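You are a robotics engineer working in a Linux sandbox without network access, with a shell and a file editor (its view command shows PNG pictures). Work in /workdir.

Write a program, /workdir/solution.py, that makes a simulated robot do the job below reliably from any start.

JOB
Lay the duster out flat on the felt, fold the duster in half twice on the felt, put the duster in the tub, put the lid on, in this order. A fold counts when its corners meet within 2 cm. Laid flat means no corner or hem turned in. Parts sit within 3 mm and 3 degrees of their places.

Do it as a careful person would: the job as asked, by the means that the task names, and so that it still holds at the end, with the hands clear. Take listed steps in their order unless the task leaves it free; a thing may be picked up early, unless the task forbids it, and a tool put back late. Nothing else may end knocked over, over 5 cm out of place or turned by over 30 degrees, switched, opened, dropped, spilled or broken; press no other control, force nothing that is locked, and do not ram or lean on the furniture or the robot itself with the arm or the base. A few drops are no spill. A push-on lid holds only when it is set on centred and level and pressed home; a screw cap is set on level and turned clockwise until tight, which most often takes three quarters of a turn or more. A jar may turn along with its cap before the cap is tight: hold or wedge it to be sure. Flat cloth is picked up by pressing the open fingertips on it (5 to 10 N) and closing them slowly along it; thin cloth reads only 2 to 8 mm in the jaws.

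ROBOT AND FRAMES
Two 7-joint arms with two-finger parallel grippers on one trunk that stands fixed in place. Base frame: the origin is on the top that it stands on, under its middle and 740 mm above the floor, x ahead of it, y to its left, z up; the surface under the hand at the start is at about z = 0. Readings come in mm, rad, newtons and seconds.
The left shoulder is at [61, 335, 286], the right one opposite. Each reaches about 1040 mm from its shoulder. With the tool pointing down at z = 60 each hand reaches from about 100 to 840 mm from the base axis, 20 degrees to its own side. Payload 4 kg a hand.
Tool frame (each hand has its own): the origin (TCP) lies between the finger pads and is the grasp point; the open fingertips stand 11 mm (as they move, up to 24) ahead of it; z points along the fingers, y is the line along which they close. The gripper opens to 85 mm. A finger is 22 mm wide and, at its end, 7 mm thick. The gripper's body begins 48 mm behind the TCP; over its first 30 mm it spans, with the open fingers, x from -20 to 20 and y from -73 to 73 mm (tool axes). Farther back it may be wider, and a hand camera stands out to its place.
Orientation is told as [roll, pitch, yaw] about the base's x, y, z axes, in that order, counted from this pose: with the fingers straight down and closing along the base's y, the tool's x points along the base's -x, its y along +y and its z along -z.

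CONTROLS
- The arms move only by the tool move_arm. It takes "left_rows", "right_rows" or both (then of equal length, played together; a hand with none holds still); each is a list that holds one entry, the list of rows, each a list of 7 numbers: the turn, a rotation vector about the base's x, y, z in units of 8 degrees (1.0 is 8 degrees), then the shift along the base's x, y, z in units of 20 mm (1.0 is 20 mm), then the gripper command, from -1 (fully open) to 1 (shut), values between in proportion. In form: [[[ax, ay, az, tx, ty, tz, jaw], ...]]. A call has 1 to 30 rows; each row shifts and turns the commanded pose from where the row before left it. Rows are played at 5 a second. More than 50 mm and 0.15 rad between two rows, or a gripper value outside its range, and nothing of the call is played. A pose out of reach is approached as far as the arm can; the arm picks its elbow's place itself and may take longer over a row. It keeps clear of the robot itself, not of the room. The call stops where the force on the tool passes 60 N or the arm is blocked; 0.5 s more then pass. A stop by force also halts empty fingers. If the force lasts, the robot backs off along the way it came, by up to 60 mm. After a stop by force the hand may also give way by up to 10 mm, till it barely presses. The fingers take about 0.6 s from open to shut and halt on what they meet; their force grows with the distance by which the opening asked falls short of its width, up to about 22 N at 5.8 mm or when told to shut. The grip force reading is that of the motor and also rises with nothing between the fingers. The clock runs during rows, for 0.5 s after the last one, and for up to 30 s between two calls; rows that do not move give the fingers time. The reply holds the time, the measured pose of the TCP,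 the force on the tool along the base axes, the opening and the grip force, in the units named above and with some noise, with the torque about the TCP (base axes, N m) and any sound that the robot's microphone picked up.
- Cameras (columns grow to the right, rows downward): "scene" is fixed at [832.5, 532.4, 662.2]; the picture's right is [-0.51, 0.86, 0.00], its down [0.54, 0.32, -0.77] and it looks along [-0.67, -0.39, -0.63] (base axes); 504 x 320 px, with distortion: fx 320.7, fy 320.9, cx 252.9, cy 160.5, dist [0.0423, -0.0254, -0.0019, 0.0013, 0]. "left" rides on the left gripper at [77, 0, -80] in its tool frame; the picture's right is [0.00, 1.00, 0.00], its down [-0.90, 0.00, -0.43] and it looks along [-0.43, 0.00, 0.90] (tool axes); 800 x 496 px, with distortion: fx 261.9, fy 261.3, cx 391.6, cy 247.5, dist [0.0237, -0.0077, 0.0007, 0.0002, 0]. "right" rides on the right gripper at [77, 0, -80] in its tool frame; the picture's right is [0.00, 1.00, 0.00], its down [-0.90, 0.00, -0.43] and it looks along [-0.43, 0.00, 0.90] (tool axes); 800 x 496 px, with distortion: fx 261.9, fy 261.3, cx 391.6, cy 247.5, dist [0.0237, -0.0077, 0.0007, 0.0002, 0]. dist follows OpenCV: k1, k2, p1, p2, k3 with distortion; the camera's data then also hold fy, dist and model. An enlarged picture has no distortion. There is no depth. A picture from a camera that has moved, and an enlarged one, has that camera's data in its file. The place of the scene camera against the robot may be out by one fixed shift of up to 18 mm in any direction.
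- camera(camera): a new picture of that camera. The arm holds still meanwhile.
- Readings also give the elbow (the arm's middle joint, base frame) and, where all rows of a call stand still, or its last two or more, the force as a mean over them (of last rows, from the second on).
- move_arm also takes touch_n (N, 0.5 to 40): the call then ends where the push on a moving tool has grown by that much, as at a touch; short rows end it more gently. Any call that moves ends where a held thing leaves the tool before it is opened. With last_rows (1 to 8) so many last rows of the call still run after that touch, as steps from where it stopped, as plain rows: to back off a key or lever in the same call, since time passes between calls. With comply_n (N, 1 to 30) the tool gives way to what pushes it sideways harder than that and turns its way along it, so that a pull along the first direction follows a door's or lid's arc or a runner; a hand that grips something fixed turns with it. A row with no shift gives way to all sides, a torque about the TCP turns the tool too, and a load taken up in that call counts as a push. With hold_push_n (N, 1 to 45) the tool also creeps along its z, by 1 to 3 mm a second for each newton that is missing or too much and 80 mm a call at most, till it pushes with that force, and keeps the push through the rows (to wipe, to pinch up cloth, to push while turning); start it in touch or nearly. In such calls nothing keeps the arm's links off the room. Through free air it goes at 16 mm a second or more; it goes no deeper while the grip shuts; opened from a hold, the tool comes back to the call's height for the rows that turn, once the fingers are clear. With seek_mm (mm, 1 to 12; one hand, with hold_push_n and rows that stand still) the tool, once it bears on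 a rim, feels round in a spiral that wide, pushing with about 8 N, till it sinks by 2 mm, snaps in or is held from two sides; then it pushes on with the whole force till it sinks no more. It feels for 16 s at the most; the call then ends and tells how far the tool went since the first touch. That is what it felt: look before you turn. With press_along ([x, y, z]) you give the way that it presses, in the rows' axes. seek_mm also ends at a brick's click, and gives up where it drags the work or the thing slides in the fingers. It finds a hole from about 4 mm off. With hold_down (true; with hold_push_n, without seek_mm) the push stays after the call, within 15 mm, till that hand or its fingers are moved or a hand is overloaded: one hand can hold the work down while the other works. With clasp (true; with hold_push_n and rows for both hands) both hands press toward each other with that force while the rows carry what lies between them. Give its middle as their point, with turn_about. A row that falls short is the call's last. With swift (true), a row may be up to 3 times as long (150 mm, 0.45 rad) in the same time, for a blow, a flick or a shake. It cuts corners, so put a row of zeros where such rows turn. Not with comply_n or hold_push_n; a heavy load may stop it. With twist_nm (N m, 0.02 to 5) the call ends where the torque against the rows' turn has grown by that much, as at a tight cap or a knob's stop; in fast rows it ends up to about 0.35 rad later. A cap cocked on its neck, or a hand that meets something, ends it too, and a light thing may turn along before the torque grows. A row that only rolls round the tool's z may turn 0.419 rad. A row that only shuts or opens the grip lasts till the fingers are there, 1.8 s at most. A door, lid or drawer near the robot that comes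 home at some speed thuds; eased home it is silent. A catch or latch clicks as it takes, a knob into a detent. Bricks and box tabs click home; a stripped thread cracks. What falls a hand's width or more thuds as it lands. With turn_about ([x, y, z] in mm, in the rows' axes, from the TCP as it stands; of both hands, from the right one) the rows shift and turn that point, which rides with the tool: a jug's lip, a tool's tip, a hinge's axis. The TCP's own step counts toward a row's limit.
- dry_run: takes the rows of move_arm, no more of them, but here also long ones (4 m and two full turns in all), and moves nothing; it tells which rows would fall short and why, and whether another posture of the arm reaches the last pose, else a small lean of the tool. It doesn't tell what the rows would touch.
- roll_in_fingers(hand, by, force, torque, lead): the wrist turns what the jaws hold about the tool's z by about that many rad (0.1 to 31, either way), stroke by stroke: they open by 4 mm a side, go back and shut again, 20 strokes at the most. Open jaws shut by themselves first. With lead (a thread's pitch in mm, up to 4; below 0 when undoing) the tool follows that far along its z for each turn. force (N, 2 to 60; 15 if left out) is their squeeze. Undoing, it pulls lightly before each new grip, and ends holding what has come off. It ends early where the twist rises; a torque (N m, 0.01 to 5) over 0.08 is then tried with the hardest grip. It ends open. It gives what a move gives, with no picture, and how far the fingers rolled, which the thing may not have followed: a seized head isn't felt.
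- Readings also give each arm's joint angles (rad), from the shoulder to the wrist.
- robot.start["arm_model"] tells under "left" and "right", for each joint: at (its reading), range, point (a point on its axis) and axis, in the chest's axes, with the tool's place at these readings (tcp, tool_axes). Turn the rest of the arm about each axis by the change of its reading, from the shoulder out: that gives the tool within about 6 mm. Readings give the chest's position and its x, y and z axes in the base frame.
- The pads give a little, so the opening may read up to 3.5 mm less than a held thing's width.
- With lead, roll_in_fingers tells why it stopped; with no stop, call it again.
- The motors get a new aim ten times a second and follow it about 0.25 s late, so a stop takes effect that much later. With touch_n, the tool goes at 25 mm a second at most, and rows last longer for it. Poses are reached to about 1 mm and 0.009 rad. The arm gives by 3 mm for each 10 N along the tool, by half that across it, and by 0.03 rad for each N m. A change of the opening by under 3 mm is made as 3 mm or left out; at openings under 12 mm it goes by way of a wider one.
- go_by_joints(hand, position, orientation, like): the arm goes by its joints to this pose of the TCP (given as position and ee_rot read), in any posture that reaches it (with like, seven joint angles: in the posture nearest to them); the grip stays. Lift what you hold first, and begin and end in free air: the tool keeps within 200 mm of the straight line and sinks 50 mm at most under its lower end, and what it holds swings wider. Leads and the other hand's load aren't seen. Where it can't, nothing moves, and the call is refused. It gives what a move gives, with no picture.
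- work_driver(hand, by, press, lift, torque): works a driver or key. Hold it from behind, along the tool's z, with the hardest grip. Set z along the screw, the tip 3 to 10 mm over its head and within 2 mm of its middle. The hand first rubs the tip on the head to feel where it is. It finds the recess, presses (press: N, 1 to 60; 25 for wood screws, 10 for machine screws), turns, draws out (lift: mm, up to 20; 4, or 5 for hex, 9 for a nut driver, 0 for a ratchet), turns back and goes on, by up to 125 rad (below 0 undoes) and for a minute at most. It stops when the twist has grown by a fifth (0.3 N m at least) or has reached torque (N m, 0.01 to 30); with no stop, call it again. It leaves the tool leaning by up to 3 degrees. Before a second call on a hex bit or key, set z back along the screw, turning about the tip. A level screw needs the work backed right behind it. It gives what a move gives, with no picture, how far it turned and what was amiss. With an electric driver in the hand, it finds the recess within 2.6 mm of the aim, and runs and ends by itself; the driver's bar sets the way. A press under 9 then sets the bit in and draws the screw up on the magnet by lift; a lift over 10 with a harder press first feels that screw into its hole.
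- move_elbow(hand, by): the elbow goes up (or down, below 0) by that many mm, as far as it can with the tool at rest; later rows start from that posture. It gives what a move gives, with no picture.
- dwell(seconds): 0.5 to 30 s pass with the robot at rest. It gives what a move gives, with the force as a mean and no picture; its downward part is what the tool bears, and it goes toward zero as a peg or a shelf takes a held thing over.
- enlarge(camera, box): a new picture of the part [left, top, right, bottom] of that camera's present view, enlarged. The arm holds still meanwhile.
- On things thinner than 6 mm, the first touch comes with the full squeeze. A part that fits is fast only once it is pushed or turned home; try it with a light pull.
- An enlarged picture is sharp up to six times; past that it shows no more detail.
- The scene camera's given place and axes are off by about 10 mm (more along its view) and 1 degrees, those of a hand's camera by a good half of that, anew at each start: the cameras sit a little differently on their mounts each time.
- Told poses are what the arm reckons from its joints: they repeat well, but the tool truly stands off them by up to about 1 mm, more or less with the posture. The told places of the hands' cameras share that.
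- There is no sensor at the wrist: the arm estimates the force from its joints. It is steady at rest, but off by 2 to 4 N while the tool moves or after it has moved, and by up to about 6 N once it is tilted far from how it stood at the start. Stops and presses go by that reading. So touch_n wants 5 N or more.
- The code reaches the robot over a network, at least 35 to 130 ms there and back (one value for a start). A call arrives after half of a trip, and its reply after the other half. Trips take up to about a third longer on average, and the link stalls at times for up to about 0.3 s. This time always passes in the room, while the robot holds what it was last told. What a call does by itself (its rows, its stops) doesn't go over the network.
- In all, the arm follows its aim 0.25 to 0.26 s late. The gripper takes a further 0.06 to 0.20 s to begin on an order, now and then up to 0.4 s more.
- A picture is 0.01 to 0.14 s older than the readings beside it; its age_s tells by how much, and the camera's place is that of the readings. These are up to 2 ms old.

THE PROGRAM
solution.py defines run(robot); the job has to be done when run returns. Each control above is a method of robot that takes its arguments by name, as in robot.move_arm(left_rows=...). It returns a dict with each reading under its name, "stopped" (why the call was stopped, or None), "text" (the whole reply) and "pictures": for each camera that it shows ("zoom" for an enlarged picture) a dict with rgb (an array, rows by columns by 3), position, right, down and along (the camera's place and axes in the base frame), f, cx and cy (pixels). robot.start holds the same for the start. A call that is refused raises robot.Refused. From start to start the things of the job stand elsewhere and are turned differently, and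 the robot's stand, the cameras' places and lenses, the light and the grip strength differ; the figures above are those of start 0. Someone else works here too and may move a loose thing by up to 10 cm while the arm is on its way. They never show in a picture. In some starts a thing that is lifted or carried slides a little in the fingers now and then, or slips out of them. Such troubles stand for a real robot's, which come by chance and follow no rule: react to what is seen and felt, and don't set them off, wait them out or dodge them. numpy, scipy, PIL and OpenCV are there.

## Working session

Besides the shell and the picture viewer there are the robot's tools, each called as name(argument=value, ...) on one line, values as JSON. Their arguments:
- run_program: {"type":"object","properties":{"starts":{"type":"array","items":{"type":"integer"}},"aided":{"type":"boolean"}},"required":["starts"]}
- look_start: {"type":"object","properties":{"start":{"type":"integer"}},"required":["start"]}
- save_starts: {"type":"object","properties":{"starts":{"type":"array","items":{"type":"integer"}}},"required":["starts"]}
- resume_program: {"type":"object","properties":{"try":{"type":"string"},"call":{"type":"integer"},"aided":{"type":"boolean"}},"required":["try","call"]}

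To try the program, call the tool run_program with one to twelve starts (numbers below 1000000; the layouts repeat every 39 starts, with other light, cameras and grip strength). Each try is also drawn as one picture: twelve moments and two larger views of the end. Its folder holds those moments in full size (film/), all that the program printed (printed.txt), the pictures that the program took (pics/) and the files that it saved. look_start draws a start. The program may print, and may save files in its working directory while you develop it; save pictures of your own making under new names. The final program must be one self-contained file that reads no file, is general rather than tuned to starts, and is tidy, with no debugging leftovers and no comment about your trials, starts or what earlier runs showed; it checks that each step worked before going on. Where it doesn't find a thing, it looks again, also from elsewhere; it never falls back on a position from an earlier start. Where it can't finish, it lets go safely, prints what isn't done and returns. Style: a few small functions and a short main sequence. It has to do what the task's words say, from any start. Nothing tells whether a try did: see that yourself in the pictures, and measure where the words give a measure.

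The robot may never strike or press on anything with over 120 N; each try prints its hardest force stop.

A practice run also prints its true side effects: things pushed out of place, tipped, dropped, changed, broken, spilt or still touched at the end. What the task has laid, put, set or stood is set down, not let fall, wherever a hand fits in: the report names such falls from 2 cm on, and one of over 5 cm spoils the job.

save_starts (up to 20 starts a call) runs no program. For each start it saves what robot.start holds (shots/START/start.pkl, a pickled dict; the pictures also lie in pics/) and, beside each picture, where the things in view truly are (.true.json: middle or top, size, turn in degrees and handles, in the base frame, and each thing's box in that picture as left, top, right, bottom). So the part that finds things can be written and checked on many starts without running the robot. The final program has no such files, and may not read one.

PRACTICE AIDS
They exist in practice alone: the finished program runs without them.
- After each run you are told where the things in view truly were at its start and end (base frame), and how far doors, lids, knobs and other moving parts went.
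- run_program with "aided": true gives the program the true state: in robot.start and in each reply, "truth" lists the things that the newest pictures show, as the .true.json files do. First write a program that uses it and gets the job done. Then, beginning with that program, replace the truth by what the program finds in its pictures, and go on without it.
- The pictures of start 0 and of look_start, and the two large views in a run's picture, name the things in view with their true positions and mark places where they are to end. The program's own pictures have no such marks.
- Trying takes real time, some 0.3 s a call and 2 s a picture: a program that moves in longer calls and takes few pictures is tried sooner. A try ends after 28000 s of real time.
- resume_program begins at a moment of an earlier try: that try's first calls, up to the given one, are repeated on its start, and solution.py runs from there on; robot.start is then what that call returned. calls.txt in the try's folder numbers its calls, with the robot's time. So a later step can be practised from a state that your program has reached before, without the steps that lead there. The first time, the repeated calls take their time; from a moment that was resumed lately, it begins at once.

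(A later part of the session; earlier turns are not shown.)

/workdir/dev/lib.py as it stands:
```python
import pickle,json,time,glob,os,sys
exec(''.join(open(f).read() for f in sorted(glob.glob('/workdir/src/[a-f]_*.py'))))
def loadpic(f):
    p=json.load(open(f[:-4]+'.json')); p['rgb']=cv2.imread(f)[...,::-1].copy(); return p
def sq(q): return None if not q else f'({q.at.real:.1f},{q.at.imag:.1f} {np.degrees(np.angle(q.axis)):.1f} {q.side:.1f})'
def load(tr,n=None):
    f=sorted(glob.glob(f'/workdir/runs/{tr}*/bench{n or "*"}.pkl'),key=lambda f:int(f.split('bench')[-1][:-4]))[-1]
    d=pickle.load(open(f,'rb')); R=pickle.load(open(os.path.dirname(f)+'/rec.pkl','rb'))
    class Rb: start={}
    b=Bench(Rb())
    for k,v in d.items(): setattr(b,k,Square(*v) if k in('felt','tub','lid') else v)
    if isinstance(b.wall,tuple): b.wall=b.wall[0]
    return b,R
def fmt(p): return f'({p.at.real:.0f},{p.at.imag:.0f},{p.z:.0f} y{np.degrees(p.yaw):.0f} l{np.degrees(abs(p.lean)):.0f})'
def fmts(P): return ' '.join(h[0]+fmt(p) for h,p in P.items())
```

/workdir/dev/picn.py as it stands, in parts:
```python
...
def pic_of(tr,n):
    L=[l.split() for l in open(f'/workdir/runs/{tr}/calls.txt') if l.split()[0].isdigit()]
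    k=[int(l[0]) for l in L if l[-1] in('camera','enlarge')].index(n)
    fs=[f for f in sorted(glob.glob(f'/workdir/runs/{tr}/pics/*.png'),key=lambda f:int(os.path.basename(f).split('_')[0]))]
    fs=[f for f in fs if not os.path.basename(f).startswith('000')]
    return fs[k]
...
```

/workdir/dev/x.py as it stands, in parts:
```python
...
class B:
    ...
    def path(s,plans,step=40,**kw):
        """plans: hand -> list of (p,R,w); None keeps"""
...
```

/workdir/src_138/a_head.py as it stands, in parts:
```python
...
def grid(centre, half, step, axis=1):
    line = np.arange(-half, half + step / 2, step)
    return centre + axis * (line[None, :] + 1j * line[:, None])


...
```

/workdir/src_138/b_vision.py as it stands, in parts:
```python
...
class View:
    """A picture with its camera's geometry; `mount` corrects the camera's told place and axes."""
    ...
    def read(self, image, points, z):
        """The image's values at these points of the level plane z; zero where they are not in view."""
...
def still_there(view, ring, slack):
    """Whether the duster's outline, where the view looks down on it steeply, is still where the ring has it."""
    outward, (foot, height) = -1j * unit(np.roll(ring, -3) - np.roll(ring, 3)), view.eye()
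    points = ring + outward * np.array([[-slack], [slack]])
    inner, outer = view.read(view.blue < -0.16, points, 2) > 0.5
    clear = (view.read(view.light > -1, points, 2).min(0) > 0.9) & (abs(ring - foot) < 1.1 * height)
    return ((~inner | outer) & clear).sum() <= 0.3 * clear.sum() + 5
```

View /workdir/view/m.png

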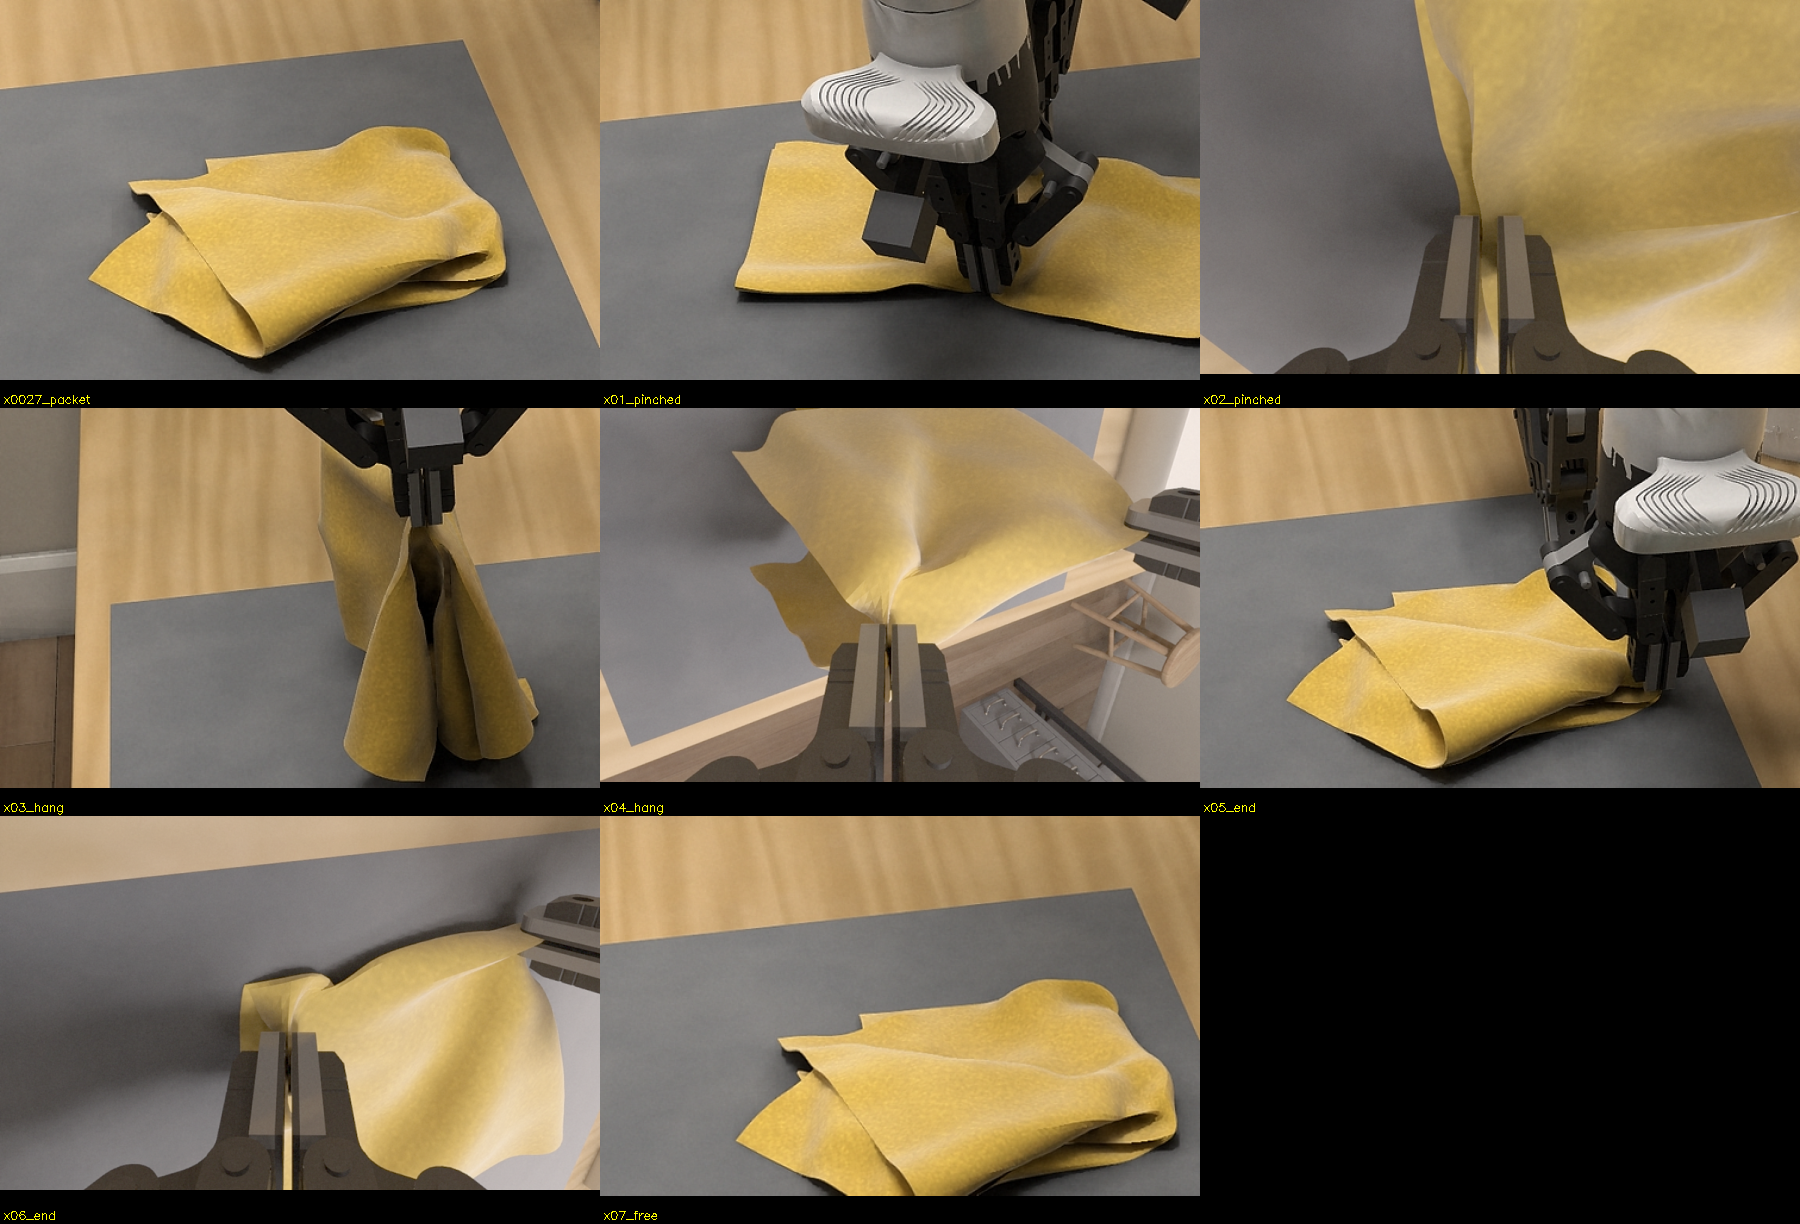

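```bash
cd /workdir; cat dev/pinchdata.py | head -30; grep -h -E "crease (ok|MISS)" runs/1[0-4]*/log.txt | cut -c1-200 | grep -v "^$" | awk '{$1="";print}' | head -70; head -30 dev/k1.py dev/k2.py dev/p1.py | cut -c1-220
```

```text
exec(open('/workdir/dev/lib.py').read())
import re
for d in sorted(glob.glob('/workdir/runs/132_*'))+glob.glob('/workdir/runs/121_*'):
    L=open(d+'/log.txt').read().split('\n'); R=pickle.load(open(d+'/rec.pkl','rb'))
    for i,l in enumerate(L):
        if 'crease n' in l:
            bf=[x for x in L[:i] if 'best_fold' in x][-1]; n=int(re.search(r'crease n (\d+)',l).group(1))
            P=re.findall(r'([lr])\((-?\d+),(-?\d+),(-?\d+) y(-?\d+) l(\d+)\)',bf); r=[r for r in R if r['n']<n][-1]
            a,c=[complex(int(p[1]),int(p[2])) for p in P[:2]]; across=unit(c-a)
            e0,e1=[complex(int(p[1]),int(p[2])) for p in P[2:4]]
            Q=eval(l[l.index('[(',l.index(')]')):]); fr=1j*unit(a-c)
            C=np.array(r['truth']['own_corners']); Z=C@[1,1j,0]
            print(d[-12:],bf[:110]); 
            for sg in (1,-1):
                ahead=1j*across*sg; W=np.array([complex(q[1],q[0]) for q in Q])*fr+(a+c)/2+20*ahead
                f=lambda z:(int(along(z-a,ahead)),int(along(z-a,across)))
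                print('   ',sg,'before',sorted(f(z)+(int(h),) for z,h in zip(Z,C[:,2])),'after',sorted(f(w) for w in W), l[l.index('[('):l.index(')]')])
 crease MISS n15 w44 s3 [('r', 2.0, (0.0)), ('l', 2.0, (0.22))] [(150, -13), (148, -3), (-143, -4), (-145, -6)] -> [(152, -11), (149, -3), (-110, -2), (-114, -3)]
 crease ok n96 w50 s3 [('r', 3.6, (0.0)), ('l', 2.9, (0.22))] [(143, -13), (152, -12), (-143, -9), (-143, -15)] -> [(137, -21), (151, -20), (-102, -3), (-95, -12)]
 crease ok n523 w44 s0 [('l', 1.9, (0.0)), ('r', 3.6, (0.34))] [(143, -10), (147, -2), (-143, -7), (-143, -21)] -> [(143, -13), (148, -4), (-109, -9), (-106, -28)]
 crease ok n302 w50 s3 [('l', 2.0, (0.0)), ('r', 2.4, (0.22))] [(138, -9), (153, -11), (-136, -12), (-140, -8)] -> [(139, -5), (154, -8), (-105, 8), (-101, 6)]
 crease ok n472 w44 s6 [('l', 3.5, (0.0)), ('r', 1.5, (0.22))] [(147, -12), (153, -10), (-138, -11), (-135, -16)] -> [(149, -3), (153, -5), (-99, -6), (-96, -13)]
 crease ok n144 w50 s6 [('l', 10.5, (0.0)), ('r', 2.8, (0.22))] [(153, -4), (149, 9), (-134, 3), (-140, -4)] -> [(155, -4), (155, 16), (-99, 17), (-98, -6)]
 crease ok n641 w50 s3 [('l', 2.8, (0.0)), ('r', 2.5, (0.22))] [(153, 7), (144, -9), (-142, -5), (-136, 4)] -> [(154, 13), (148, 0), (-105, 5), (-89, 6)]
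 crease ok n341 w44 s3 [('l', 3.2, (0.0)), ('r', 3.2, (0.22))] [(139, 22), (147, -7), (-142, -10), (-145, -9)] -> [(139, 17), (145, -10), (-110, -8), (-111, -7)]
 crease ok n602 w44 s0 [('l', 3.6, (0.0)), ('r', 2.4, (0.22))] [(137, 17), (141, -2), (-144, -13), (-146, 2)] -> [(136, 34), (145, 13), (-113, -7), (-110, 4)]
 crease ok n120 w38 s3 [('r', 1.7, (0.0)), ('l', 2.3, (0.22))] [(127, 6), (141, -9), (-137, 0), (-161, 45)] -> [(129, -7), (147, -6), (-109, -5), (-135, 42)]
 crease ok n277 w44 s9 [('r', 3.2, (0.0)), ('l', 3.5, (0.22))] [(151, 13), (152, -2), (-134, -6), (-136, -14)] -> [(149, 1), (158, 0), (-97, -3), (-97, -12)]
 crease ok n566 w50 s6 [('r', 8.4, (0.0)), ('l', 3.2, (0.22))] [(150, 0), (153, -6), (-142, -2), (-129, -3)] -> [(154, 12), (155, 7), (-102, 4), (-91, 4)]
 crease ok n299 w44 s6 [('l', 2.8, (0.0)), ('r', 2.4, (0.34))] [(151, -16), (149, -11), (-143, -10), (-135, -12)] -> [(152, -11), (149, -10), (-110, -7), (-97, -10)]
 crease ok n121 w44 s6 [('r', 1.6, (0.0)), ('l', 3.6, (0.22))] [(145, -8), (153, -11), (-137, -11), (-142, -7)] -> [(152, -6), (162, -7), (-99, -9), (-98, -7)]
 crease ok n362 w44 s0 [('r', 3.6, (0.0)), ('l', 2.0, (0.22))] [(137, -23), (145, -11), (-145, -7), (-143, 3)] -> [(140, -15), (149, 3), (-111, 5), (-102, 14)]
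 crease ok n533 w44 s3 [('r', 2.0, (0.0)), ('l', 2.4, (0.22))] [(145, -5), (148, -13), (-136, -12), (-146, -1)] -> [(148, 1), (152, -6), (-128, 13), (-112, 0)]
 crease ok n385 w38 s3 [('l', 2.6, (0.0)), ('r', 2.6, (0.22))] [(146, -17), (145, -9), (-142, -3), (-139, -15)] -> [(151, -14), (151, 4), (-128, 18), (-101, -7)]
 crease ok n183 w44 s6 [('l', 2.4, (0.0)), ('r', 2.8, (0.34))] [(150, -11), (151, -8), (-140, -9), (-122, -3)] -> [(148, -12), (150, -9), (-130, 22), (-109, 16)]
 crease ok n549 w50 s3 [('r', 2.4, (0.0)), ('l', 12.0, (0.22))] [(149, -6), (145, -8), (-139, -13), (-139, -6)] -> [(154, -6), (150, -8), (-105, -6), (-91, -5)]
 crease ok n14 w44 sNone [('r', 10.8, (0.0)), ('l', 4.1, (0.22))] [(151, -13), (142, -13), (-144, -15), (-143, -9)] -> [(152, -21), (141, -21), (-101, -13), (-107, -3)]
 crease ok n12 w44 sNone [('r', 10.8, (0.0)), ('l', 4.1, (0.22))] [(155, -9), (146, -10), (-140, -18), (-140, -12)] -> [(155, -13), (144, -13), (-98, -14), (-104, -5)]
 crease MISS n13 w50 sNone [('r', 11.5, (0.0)), ('l', 3.1, (0.22))] [(144, -10), (153, -9), (-142, -19), (-142, -12)] -> [(137, -23), (152, -22), (-96, -13), (-101, -6)]
 crease ok n28 w46 sNone [('r', 5.3, (0.0)), ('l', 3.6, (0.22))] [(136, -23), (151, -22), (-97, -14), (-102, -6)] -> [(132, -24), (147, -22), (-82, -17), (-83, -12)]
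==> dev/k1.py <==
def longway(ring,b):
    q=quad_of(ring); C=(tc(b)@[1,1j,0]).mean(); ways=[-1j*unit(y-x) for x,y in zip(q,np.roll(q,-1))]
    return max(ways,key=lambda w:along(ring.mean()-C,w))
def show(b,tag,at,ahead,across):
    Q=tc(b); Z=Q@[1,1j,0]-at
    log(tag,b.robot.n,[(int(along(z,ahead)),int(along(z,across)),int(h)) for z,h in zip(Z,Q[:,2])],[(h[0],b.arms.state[h+'_opening']) for h in HANDS],out=True)
def test(spy,b):
    restore(spy,b,0,0); plan=None
    for lean,force,width in VARS:
        ring=b.outline(); to_crease=longway(ring,b)
        quad=facing(ring,-to_crease); across=1j*unit(quad[1]-quad[0])
        depths=along(ring-quad[:2].mean(),across)[abs(along(ring-quad.mean(),1j*across))<26]
        hems,fold=(quad.mean()+across*(depths[side].mean()-along(quad.mean()-quad[0],across)) for side in (depths<60,depths>60))
        if plan is None:
            poses,*lay=best_fold(b,crease_holds(hems,fold),CREASE_LAY,fold_spots(b,HALF+30,-140,lambda *a:0)); plan=poses,hems,fold,lay[0]
        spin=unit((fold-hems)/(plan[2]-plan[1])); ahead=plan[3]*spin
        poses={h:Pose(new+(p.at-old)*spin,p.z,p.yaw+np.angle(spin),p.lean*spin+lean*ahead) for (h,p),old,new in zip(plan[0].items(),plan[1:3],(hems,fold))}
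        at=list(poses.values())[0].at
        show(b,f'VAR {lean} {force} {width} before',at,ahead,across)
        hover(b,poses,[width]*2,())
        try: pinch(b,poses,force,[ahead*(width/2-2)]*2)
        except Hitch: continue
        for h in HANDS: b.picture(h)
        pickle.dump((b.robot.n,{h:tuple(b.arms.pose(h)) for h in poses},ahead,across,tc(b),b.mounts),open(f'pin{b.robot.n}.pkl','wb'))
        show(b,'   pinched',at,ahead,across); snap(b,'pin',b.duster,400)
        wipe_off(b,width+6)
    b.outline(); show(b,'   end',at,ahead,across)

==> dev/k2.py <==
CREASE=list(np.exp(1j*np.radians([15,105])))
def test(spy,b):
    restore(spy,b,0,0); ring=b.outline(); A=b.arms
    u,v=CREASE; tip=u*along(ring,u).min()+v*along(ring,v).min()
    near=ring[abs(ring-tip)<60]; tip=u*along(near,u).min()+v*along(near,v).min()
    def show(): log('true',[(round(along(complex(*c[:2])-tip,u)),round(along(complex(*c[:2])-tip,v)),c[2]) for c in tc(b)],out=True)
    show(); inward=unit(u+v)
    c=[]
    for h in HANDS:
        for w in u*QUARTERS:
            for lw in unit(1+1j)*QUARTERS:
                p=Pose(tip,0,wound(h,tip,np.angle(w)),0.3*lw*u); c.append((b.strain(h,p),h,p))
    cost,h,p0=min(c,key=cost_of); log(cost,h,fmt(p0),out=True)
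    R=attitude(p0).as_matrix(); cs=np.array([R@[x,y,0] for x in(11,-11) for y in(7,-7)]); low=cs[cs[:,2].argmin()]
    def at(a,l,z): return p0._replace(at=tip+a*u+l*v-complex(*low[:2]),z=z-low[2])
    A.jaws[h]=0; b.go({h:at(20,40,60)})
    for a,l in PTS:
        A.follow([{h:at(a,l,22)}],25); A.feel([{h:at(a,l,0)}],5,5); o=[round(A.pose(h).z+low[2],1),A.state[h+'_contact_force'][2]]
        for F in (5,12):
            A.play({h:[[0]*6+[1]]*6},hold_push_n=F,press_along=[0,0,-1]); o+=[round(A.pose(h).z+low[2],2),A.state[h+'_contact_force'][2]]
        log('probe',a,l,o,round(abs(A.pose(h).at-at(a,l,0).at),1),spy.t,out=True)
        A.follow([{h:at(a,l,22)}],25)
    b.outline(); show()

==> dev/p1.py <==
def longway(ring,b):
    q=quad_of(ring); C=(tc(b)@[1,1j,0]).mean(); ways=[-1j*unit(y-x) for x,y in zip(q,np.roll(q,-1))]
    return max(ways,key=lambda w:along(ring.mean()-C,w))
PR=dict(W=38,sx=27,sy=11,lift=(129,64),t=35,t0=8,hw=50,hang=65,hend=100,hlean=0.35,slean=0.2,hz=3,top=75,over=6,pitch=0.35,V=1,stop=9)
def page_plans(b,ring,to_spine):
    q=facing(ring,-to_spine); out=[]
    for (c0,c1,s0,s1) in ((q[0],q[1],q[3],q[2]),(q[1],q[0],q[2],q[3])):
        u=unit(c1-c0); s=1j*u*np.sign(along(s0-c0,1j*u)); sg=np.sign((s/u).imag); d=unit(u+s)
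        for (H,S),hs,ss in product(permutations(HANDS),(1,-1),(1,-1)):
            def Y(h,at,deg,side): return wound(h,at,np.angle(u*np.exp(1j*sg*np.radians(deg))*side))
            at=s0+u*PR['sx']-s*PR['sy']; Sp=Pose(at,0,Y(S,at,90,ss),s*-PR['slean']*0.5)
            Su=Pose(c0+d*PR['lift'][0],PR['lift'][1],Sp.yaw,-s*PR['slean'])
            at=c0+d*PR['t']; yh=Y(H,at,PR['hang'],hs); Hp=Pose(at,PR['hz'],yh,PR['hlean']*np.exp(1j*yh)*hs)
            m=PR['t']/2**.5
            He=Pose(c1-u*(m-PR['over'])+s*m,6,yh+sg*np.radians(PR['hend']-PR['hang']),s*0.15+u*PR['pitch'])
            Se=Pose(s1-u*(46-PR['over'])-s*PR['sy'],8,Sp.yaw,-s*PR['slean']+u*PR['pitch'])
            mid={H:between(Hp,He,0.5)._replace(z=PR['top']),S:between(Sp,Se,0.52)._replace(z=PR['top'],lean=Su.lean+u*PR['pitch']/2)}
            stops=[{S:Sp},{H:Hp,S:Su},mid,{H:He,S:Se}]
            costs=[round(crowding(st)+sum(b.strain(h,p) for h,p in st.items()),1) for st in stops]
            out.append((max(costs),costs,H,S,stops,c0,c1,u,s))
    return sorted(out,key=cost_of)
def test(spy,b):
    restore(spy,b,0,0); ring=b.outline(); A=b.arms
    plans=page_plans(b,ring,longway(ring,b))
    for p in plans[:3]: log(p[1],fmts(p[4][1]),fmts(p[4][3]),out=True)
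    _,_,H,S,stops,c0,c1,u,s=plans[PR.get('plan',0)]; d=unit(u+s)
    Z0=tc(b)@[1,1j,0]; idx=sorted(range(4),key=lambda k:(along(Z0[k]-c0,u)>150,-tc(b)[k,2]))
    def st(tag,at=None,size=300,z=30):
        if at is not None and PR['V']: snap(b,tag,at+22-28j,size,z)
        else: spy.camera(camera='scene')
```

```bash
cd /workdir; grep -h " dry " runs/138_*/log.txt | sed -E 's/^\[[0-9]+\] [0-9]+ dry //; s/row [0-9]+: //' | cut -c1-60 | sort | uniq -c | sort -rn | head; grep -h -B1 "did not get there" runs/138_start1{21,24,34}/log.txt | grep hitch: | cut -c1-700 | sed -E "s/left_contact_force.*//" | head -14; sed -n 1,60p runs/138_start124/log.txt | cut -c1-170
```

```text
     44 right joint 1 at its end (1 is at the shoulder); short by 
     19 right the arm would meet the other arm; short by 45.0 mm an
     17 right the arm would meet the other arm; short by 72.0 mm an
     13 right joint 1 at its end (1 is at the shoulder); short by 1
     12 right the arm would meet the other arm; short by 81.0 mm an
      9 right the arm would meet the other arm; short by 80.0 mm an
      9 right the arm would meet the other arm; short by 105.0 mm a
      8 right the arm would meet the other arm; short by 99.0 mm an
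      8 right the arm would meet the other arm; short by 103.0 mm a
      8 right joint 4 at its end (1 is at the shoulder); short by 1
[497] hitch: the right hand did not get there: None ['sweep_corners', 'sweep_out', 'sweep_out', 'follow'] 172 t: 329.6 | left_position: [440.7, 335.2, 253.9] | left_ee_rot: [-0.002, -0.003, 3.139] | 
[1017] hitch: the right hand did not get there: None ['sweep_corners', 'sweep_out', 'sweep_out', 'follow'] 343 t: 662.0 | left_position: [160.0, 702.2, 253.3] | left_ee_rot: [-0.002, 0.004, -1.836] | 
[1052] hitch: the right hand did not get there: None ['sweep_corners', 'sweep_out', 'sweep_out', 'follow'] 358 t: 690.1 | left_position: [391.4, 525.3, 254.7] | left_ee_rot: [0.0, -0.005, -2.623] | 
[1141] hitch: the left hand did not get there: stopped in row 15 (left hand): the arm was blocked (hand on the other arm); the commanded pose is now the measured one ['view_from', 'go', 'travel', 'follow'] 386 t: 747.5 | left_position: [346.7, 166.5, 214.6] | left_ee_rot: [0.074, 0.028, -3.049] | 
[1163] hitch: the right hand did not get there: None ['sweep_corners', 'sweep_out', 'sweep_out', 'follow'] 404 t: 777.9 | left_position: [159.0, 701.2, 253.6] | left_ee_rot: [0.004, 0.002, -1.838] | 
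[1271] hitch: the right hand did not get there: None ['sweep_corners', 'sweep_out', 'sweep_out', 'follow'] 451 t: 858.1 | left_position: [61.0, 715.3, 252.6] | left_ee_rot: [-0.003, 0.002, -1.571] | 
[1581] hitch: the left hand did not get there: stopped in row 3 (left hand): the arm was blocked (arm near the other arm); the commanded pose is now the measured one ['draw_down', 'wipe_off', 'wipe_off', 'follow'] 529 t: 976.4 | left_position: [363.9, 246.0, 61.7] | left_ee_rot: [-0.005, -0.113, 1.74] | 
[2212] hitch: the left hand did not get there: None ['draw_down', 'wipe_off', 'wipe_off', 'follow'] 712 t: 1268.9 | left_position: [338.3, 232.0, 46.7] | left_ee_rot: [0.0, -0.121, 2.368] | 
[372] hitch: the left hand did not get there: None ['draw_down', 'wipe_off', 'wipe_off', 'follow'] 117 t: 223.1 | left_position: [521.8, 512.1, 44.4] | left_ee_rot: [-0.002, -0.002, 3.11] | 
[789] hitch: the right hand did not get there: stopped in row 14 (left hand): the arm was blocked (arm near the other arm); the commanded pose is now the measured one ['hover', 'go', 'travel', 'follow'] 273 t: 504.6 | left_position: [649.4, 350.2, 165.0] | left_ee_rot: [-0.013, 0.112, -1.448] | 
[1099] hitch: the right hand did not get there: stopped in row 14 (right hand): the arm was blocked; the commanded pose is now the measured one ['flatten', 'spread', 'hang', 'follow'] 457 t: 790.4 | left_position: [525.2, 425.1, 335.5] | left_ee_rot: [0.012, -0.009, -1.754] | 
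[1650] hitch: the right hand did not get there: None ['flatten', 'spread', 'hang', 'follow'] 613 t: 1065.9 | left_position: [459.0, 503.3, 320.6] | left_ee_rot: [-0.002, 0.024, 1.995] | 
[1715] hitch: the right hand did not get there: stopped in row 23 (left hand): the arm was blocked (arm near the other arm); the commanded pose is now the measured one ['hover', 'go', 'travel', 'follow'] 631 t: 1097.0 | left_position: [541.8, 417.4, 178.1] | left_ee_rot: [-0.077, 0.192, -1.553] | 
[1989] hitch: the left hand did not get there: stopped in row 1 (right hand): the arm was blocked (hand on the other arm); the commanded pose is now the measured one ['draw_down', 'wipe_off', 'wipe_off', 'follow'] 729 t: 1231.6 | left_position: [486.5, 547.4, 23.8] | left_ee_rot: [0.002, 0.015, 2.615] | 
[49] 22 elbow left [25.9, 320.8, 705.0]
[51] #1 n23 t31 area 0.244 open 0.27 9
[76]   move V3 doubt 4.8 l(261,217,0 y-228 l15) r(131,176,0 y-114 l1) -> l(437,479,2 y-196 l1) r(350,374,2 y-81 l15) 25.0s
[86] 26 LONG move_arm 16.6
[90] 28 touch row 5 (left hand): 
[100]   pinched n 29 [('l', 2.9, (4.0), 8.2), ('r', 2.9, (1.7), 7.7)]
[105]   tried [('l', 2.9), ('r', 2.9)]
[105] hitch: there is no way to lay the duster from this hold ['fold_and_stow', 'flatten', 'spread', 'hang'] 30
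[105] HITCH 30 there is no way to lay the duster from this hold
[117] #2 n38 t67 area 0.263 open 0.29 8
[120]   move V3 doubt 17.9 l(305,112,0 y-310 l0) -> l(635,185,2 y-315 l0) 3.3s
[131] 42 touch row 5 (left hand): 
[140]   pinched n 43 [('l', 1.3, (3.9), 7.2)]
[144]   tried [('l', 1.3)]
[163] 48 elbow left [228.9, 252.0, 664.0]
[170]   wipe [('l', 1.3, '(635,185,3 y-315 l0)')]
[182] 55 elbow left [206.9, 300.1, 679.2]
[183] #3 n56 t108 area 0.351 open 0.37 [(43, 24), (52, 14), (81, 5), (128, -9)]
[183]   move V3 doubt 3.9 l(474,339,0 y-64 l0) r(656,203,0 y-143 l21) -> l(476,504,2 y-164 l0) r(311,349,2 y-244 l7) 0.5s
[189] 59 elbow left [279.9, 255.1, 637.1]
[193] 61 touch row 5 (right hand):
[203]   pinched n 62 [('l', 1.9, (1.5), 6.7), ('r', 4.5, (4.1), 8.1)]
[207]   tried [('l', 1.6), ('r', 2.6)]
[217] 65 STOP row 14 (left hand): the held thing left the tool; the commanded pose is now the measured 
[217] hitch: the duster slipped out of the fingers ['flatten', 'spread', 'hang', 'follow'] 65
[217] HITCH 65 the duster slipped out of the fingers
[230] 69 elbow left [298.9, 297.0, 630.8]
[247] 77 elbow left [211.0, 256.0, 672.0]
[250] #4 n81 t153 area 0.268 open 0.29 6
[252]   move V3 doubt 6.2 r(629,112,0 y-123 l7) l(542,323,0 y-152 l0) -> r(520,139,2 y-189 l0) l(677,304,2 y-218 l0) 1.5s
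[256] 84 elbow left [314.9, 279.8, 618.0]
[270]   pinched n 87 [('l', 1.9, (1.3), 8.5), ('r', 1.9, (3.2), 6.8)]
[273]   tried [('r', 1.9), ('l', 1.9)]
[275] 89 dry left  row 7: the arm would meet the other arm; short by 32.0 mm an
[275] 89 dry right row 7: the arm would meet the other arm; short by 70.0 mm an
[275] hitch: there is no way to lay the duster from this hold ['fold_and_stow', 'flatten', 'spread', 'hang'] 89
[275] HITCH 89 there is no way to lay the duster from this hold
[285] 97 elbow left [253.1, 266.9, 654.9]
[286] #5 n98 t183 area 0.260 open 0.28 6
[287]   move V3 doubt 2.1 l(492,288,0 y-101 l0) r(624,110,0 y-3 l14) -> l(470,507,2 y-182 l0) r(317,346,2 y-83 l7) 1.3s
[291] 101 elbow left [283.0, 236.1, 630.7]
[308]   pinched n 104 [('l', 6.4, (3.2), 7.8), ('r', 2.9, (4.3), 7.5)]
[312]   tried [('l', 3.2), ('r', 1.6)]
[337]   stretch 0 196->264 3.2 1.6
[339] 110 dry left  row 12: the arm would meet the other arm; short by 14.0 mm a
[339] 110 dry right row 12: the arm would meet the other arm; short by 10.0 mm a
[356] 114 elbow left [345.2, 288.2, 593.0]
[362]   wipe [('l', 3.2, '(520,488,5 y-182 l0)'), ('r', 1.6, '(337,297,2 y-83 l0)')]
[372] hitch: the left hand did not get there: None ['draw_down', 'wipe_off', 'wipe_off', 'follow'] 117 t: 223.1 | left_position: [521.8, 512.1, 44.4] | left_ee_rot: [-0.0
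[372] HITCH 117 the left hand did not get there: None
[377] 123 dry right row 1: the arm would meet the other arm; short by 80.0 mm an
[377] 124 dry right row 1: the arm would meet the other arm; short by 80.0 mm an
[378] 125 dry right row 1: the arm would meet the other arm; short by 80.0 mm an
[379] 126 dry right row 1: the arm would meet the other arm; short by 80.0 mm an
[379] 127 dry right row 1: the arm would meet the other arm; short by 80.0 mm an
[380] 128 dry right row 1: the arm would meet the other arm; short by 80.0 mm an
[380] 129 dry right row 1: the arm would meet the other arm; short by 80.0 mm an
[381] 130 dry right row 1: the arm would meet the other arm; short by 80.0 mm an
[381] 131 dry right row 1: the arm would meet the other arm; short by 80.0 mm an
[385] 134 elbow left [203.9, 245.0, 672.0]
```

```bash
cd /workdir; grep -n "has been moved" runs/138_*/log.txt | grep hitch: | cut -c1-160; cat > /tmp/st.py <<'E'
import pickle,glob,json,sys,re
exec(open('/workdir/dev/lib.py').read()) if 0 else None
E
cat dev/lib.py | head -40
```

```text
runs/138_start126/log.txt:154:[1213] hitch: the duster has been moved ['fold_and_stow', 'fold_again', 'fold_again', 'hover'] 444
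runs/138_start126/log.txt:161:[1233] hitch: the duster has been moved ['fold_and_stow', 'fold_again', 'fold_again', 'hover'] 457
runs/138_start137/log.txt:87:[925] hitch: the duster has been moved ['fold_and_stow', 'fold_again', 'fold_again', 'hover'] 272
runs/138_start137/log.txt:93:[941] hitch: the duster has been moved ['fold_and_stow', 'fold_again', 'fold_again', 'hover'] 284
import pickle,json,time,glob,os,sys
exec(''.join(open(f).read() for f in sorted(glob.glob('/workdir/src/[a-f]_*.py'))))
def loadpic(f):
    p=json.load(open(f[:-4]+'.json')); p['rgb']=cv2.imread(f)[...,::-1].copy(); return p
def sq(q): return None if not q else f'({q.at.real:.1f},{q.at.imag:.1f} {np.degrees(np.angle(q.axis)):.1f} {q.side:.1f})'
def load(tr,n=None):
    f=sorted(glob.glob(f'/workdir/runs/{tr}*/bench{n or "*"}.pkl'),key=lambda f:int(f.split('bench')[-1][:-4]))[-1]
    d=pickle.load(open(f,'rb')); R=pickle.load(open(os.path.dirname(f)+'/rec.pkl','rb'))
    class Rb: start={}
    b=Bench(Rb())
    for k,v in d.items(): setattr(b,k,Square(*v) if k in('felt','tub','lid') else v)
    if isinstance(b.wall,tuple): b.wall=b.wall[0]
    return b,R
def fmt(p): return f'({p.at.real:.0f},{p.at.imag:.0f},{p.z:.0f} y{np.degrees(p.yaw):.0f} l{np.degrees(abs(p.lean)):.0f})'
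def fmts(P): return ' '.join(h[0]+fmt(p) for h,p in P.items())
```

```bash
cd /workdir; cat > /tmp/st.py <<'E'
exec(open('/workdir/dev/lib.py').read())
sys.path.insert(0,'/workdir/dev'); from picn import pic_of
ims=[]
for tr,n in (('138_start126',444),('138_start137',272)):
    R=pickle.load(open(f'/workdir/runs/{tr}/rec.pkl','rb')); r=[r for r in R if r['n']<n][-1]; ring=r['ring']
    d=pickle.load(open(f'/workdir/runs/{tr}/bench{r["n"]}.pkl','rb'))
    f=pic_of(tr,n); hand=f.split('_')[-1][:-4]; v=View(loadpic(f),d['mounts'].get(hand,np.zeros(6))); print(f,hand in d['mounts'],still_there(v,ring,12))
    P=grid(ring.mean(),220,1.0); im=v.read(v.rgb,P,2).astype(np.uint8)[...,::-1].copy(); m=(v.read(v.blue<-0.16,P,2)*255).astype(np.uint8); m=cv2.cvtColor(m,cv2.COLOR_GRAY2BGR)
    for z in ring-P[0,0]: cv2.circle(im,(int(z.real),int(z.imag)),1,(0,0,255)); cv2.circle(m,(int(z.real),int(z.imag)),1,(0,0,255))
    ims+=[im,m]
cv2.imwrite('/workdir/view/m.png',np.hstack(ims))
E
python /tmp/st.py
```

```text
/workdir/runs/138_start126/pics/495_right.png False True
/workdir/runs/138_start137/pics/316_right.png False True
```

View /workdir/view/m.png

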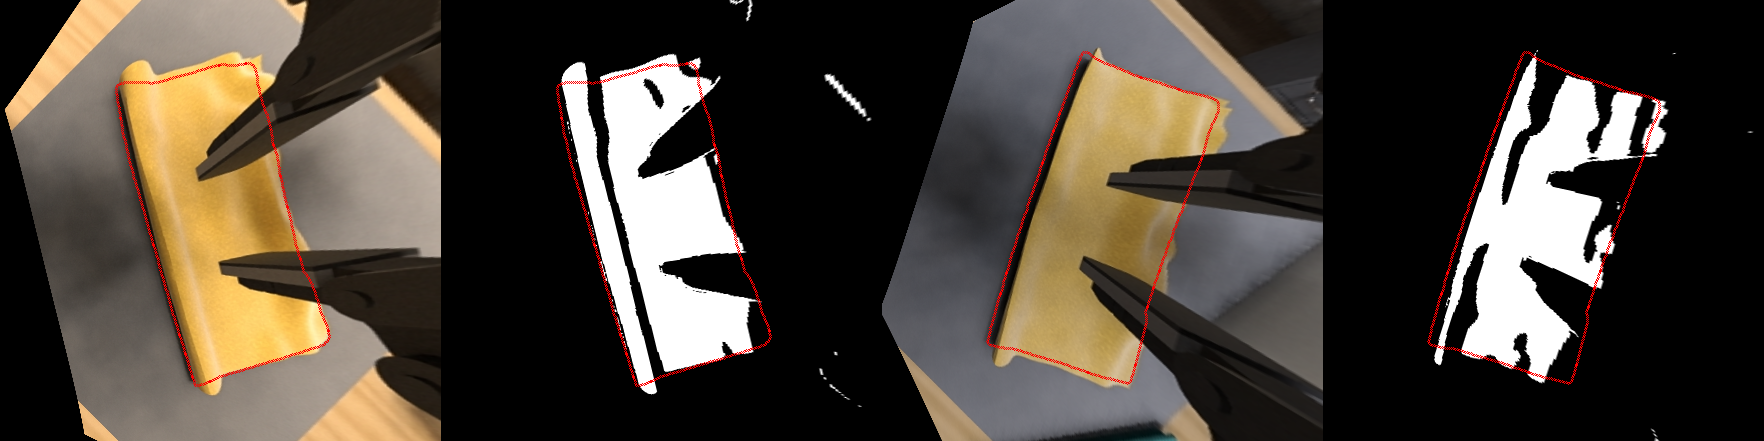

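```bash
cd /workdir; grep -H "neat?" runs/1[0-4]*/log.txt | cut -c6-170; grep -h "folded? 297" runs/13[28]*/log.txt | cut -c1-130 | head -60
```

```text
123_start61/log.txt:[110]   neat? 0 n29 196x138 fill 0.83 out 53 [39, 91, 28, 36, 63, 65]
125_start61/log.txt:[166]   neat? 0 n29 154x158 fill 0.91 out 8 [11, 10, 44, 25, 20, 36]
126_start61/log.txt:[100]   neat? 0 n29 256x171 fill 0.82 out 64 [235, 7, 239, 20, 240, 233]
127_start61/log.txt:[148]   neat? 0 n29 150x154 fill 0.93 out 10 [6, 2, 19, 12, 7, 18]
128_start61/log.txt:[95]   neat? 0 n29 153x151 fill 0.95 out 5 [5, 6, 14, 9, 10, 12]
131_start61/log.txt:[88]   neat? 1 n25 153x151 fill 0.95 out 5 rim -11.8 [5, 5, 14, 9, 5, 14]
132_start104/log.txt:[527]   neat? 1 n174 153x155 fill 0.92 out -2 rim -10.9 [11, 6, 22, 15, 9, 24]
132_start92/log.txt:[623]   neat? 1 n199 153x150 fill 0.95 out 6 rim -13.2 [8, 5, 8, 4, 5, 11]
132_start98/log.txt:[808]   neat? 1 n307 151x148 fill 0.91 out 3 rim -4.7 [8, 14, 10, 5, 14, 7]
138_start137/log.txt:[1076]   neat? 1 n327 148x152 fill 0.91 out -9 rim -15.7 [11, 13, 13, 13, 21, 12]
138_start148/log.txt:[1989]   neat? 1 n578 150x151 fill 0.93 out 4 rim -5.1 [12, 7, 24, 18, 16, 21]
[377]   folded? 297 1 n138 len 150 wid 305 way 13 [288, 8, 289, 2, 291, 286] [(-147, -73), (-145, -66), (141, -75), (143, -75)]
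[825]   folded? 297 0 n322 len 148 wid 312 way 12 [7, 287, 9, 291, 286, 293] [(-144, -72), (-142, -65), (143, -73), (149, -66)]
[1434]   folded? 297 1 n547 len 151 wid 306 way 13 [9, 293, 10, 280, 288, 285] [(-151, -57), (-146, -56), (133, -76), (140, -83)]
[1178]   folded? 297 1 n472 len 148 wid 311 way 17 [9, 284, 10, 288, 278, 293] [(-143, -74), (-133, -72), (145, -73), (151, -68)]
[530]   folded? 297 1 n151 len 150 wid 308 way -168 [3, 283, 7, 280, 281, 281] [(-143, -76), (-141, -70), (139, -78), (140, -76)]
[593]   folded? 297 1 n170 len 148 wid 296 way -168 [7, 287, 9, 289, 288, 287] [(-146, -74), (-146, -64), (141, -65), (142, -72)]
[638]   folded? 297 1 n189 len 149 wid 296 way -168 [8, 288, 10, 290, 290, 289] [(-145, -67), (-144, -77), (144, -60), (145, -68)]
[685]   folded? 297 1 n204 len 149 wid 297 way -168 [8, 287, 11, 291, 290, 288] [(-146, -66), (-144, -77), (142, -60), (145, -68)]
[454]   folded? 297 1 n161 len 153 wid 305 way 18 [286, 7, 290, 5, 290, 285] [(-144, -76), (-140, -80), (146, -74), (146, -69)]
[633]   folded? 297 1 n239 len 151 wid 308 way -167 [22, 271, 4, 291, 288, 274] [(-151, -64), (-148, -63), (123, -70), (139, -85)]
[317]   folded? 297 1 n87 len 153 wid 308 way 16 [295, 6, 286, 12, 295, 286] [(-146, -76), (-146, -70), (140, -73), (149, -73)]
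[1810]   folded? 297 1 n513 len 151 wid 310 way -163 [11, 286, 13, 290, 291, 286] [(-146, -69), (-142, -77), (144, -75), (144, -62
[832]   folded? 297 1 n292 len 148 wid 301 way -170 [278, 18, 289, 5, 293, 275] [(-149, -78), (-134, -75), (141, -72), (144, -68)]
[1202]   folded? 297 1 n440 len 146 wid 312 way 166 [9, 281, 6, 292, 288, 285] [(-146, -72), (-143, -77), (139, -71), (145, -70)]
[1220]   folded? 297 1 n452 len 146 wid 311 way 166 [9, 281, 6, 292, 288, 285] [(-144, -73), (-140, -78), (141, -72), (148, -71)]
[1243]   folded? 297 1 n465 len 146 wid 311 way 166 [9, 281, 6, 292, 288, 285] [(-144, -73), (-140, -78), (141, -72), (147, -71)]
[429]   folded? 297 1 n135 len 153 wid 312 way -167 [9, 283, 14, 293, 289, 287] [(-146, -74), (-142, -60), (141, -64), (147, -71)]
[1108]   folded? 297 0 n318 len 155 wid 306 way 12 [285, 9, 284, 17, 290, 279] [(-153, -59), (-148, -64), (129, -89), (136, -73)]
[2411]   folded? 297 1 n631 len 150 wid 306 way -168 [289, 12, 286, 19, 295, 281] [(-152, -56), (-143, -73), (137, -63), (143, -72
[864]   folded? 297 1 n332 len 151 wid 308 way -166 [286, 30, 289, 3, 292, 283] [(-145, -70), (-137, -42), (144, -78), (147, -78)]
[940]   folded? 297 0 n354 len 105 wid 170 way -166 [60, 32, 14, 20, 33, 43] [(19, -50), (51, -46), (59, -35), (72, -20)]
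[1787]   folded? 297 1 n593 len 143 wid 308 way -164 [18, 285, 20, 284, 287, 283] [(-143, -53), (-138, -33), (140, -84), (143, -69
[1920]   folded? 297 0 n615 len 148 wid 166 way -164 [9, 33, 49, 66, 40, 59] [(17, -49), (66, -41), (71, -73), (76, -79)]
[364]   folded? 297 1 n111 len 153 wid 309 way 27 [54, 291, 20, 279, 264, 307] [(-146, -59), (-110, -96), (143, -22), (160, -32)]
[904]   folded? 297 1 n267 len 145 wid 307 way 16 [16, 289, 9, 286, 289, 286] [(-146, -71), (-143, -62), (142, -69), (142, -53)]
[1903]   folded? 297 1 n557 len 148 wid 303 way 8 [9, 295, 13, 279, 292, 282] [(-151, -61), (-139, -63), (140, -74), (143, -80)]
[913]   folded? 297 1 n267 len 152 wid 308 way -163 [293, 5, 287, 8, 294, 285] [(-148, -75), (-146, -70), (139, -80), (146, -78)]
[932]   folded? 297 1 n280 len 153 wid 308 way -163 [293, 5, 287, 8, 294, 285] [(-148, -75), (-146, -70), (139, -80), (147, -78)]
[948]   folded? 297 1 n292 len 153 wid 308 way -163 [293, 5, 287, 8, 294, 285] [(-148, -75), (-146, -70), (139, -81), (146, -78)]
[306]   folded? 297 1 n112 len 153 wid 303 way 13 [290, 7, 287, 9, 295, 282] [(-149, -71), (-144, -75), (139, -72), (147, -76)]
[1091]   folded? 297 1 n352 len 148 wid 311 way 12 [11, 281, 14, 290, 282, 288] [(-142, -71), (-140, -61), (140, -76), (148, -64)]
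[1770]   folded? 297 1 n523 len 152 wid 306 way 16 [284, 15, 292, 9, 294, 282] [(-149, -67), (-139, -78), (142, -67), (145, -75)]
[1231]   folded? 297 1 n375 len 151 wid 306 way 161 [13, 285, 8, 287, 289, 284] [(-146, -65), (-142, -76), (142, -68), (143, -76)]
[541]   folded? 297 1 n174 len 150 wid 304 way -164 [19, 272, 7, 291, 290, 273] [(-145, -72), (-144, -75), (128, -68), (146, -73)]
[1814]   folded? 297 1 n539 len 150 wid 302 way 14 [285, 6, 288, 7, 289, 284] [(-142, -79), (-142, -72), (143, -73), (146, -71)]
```

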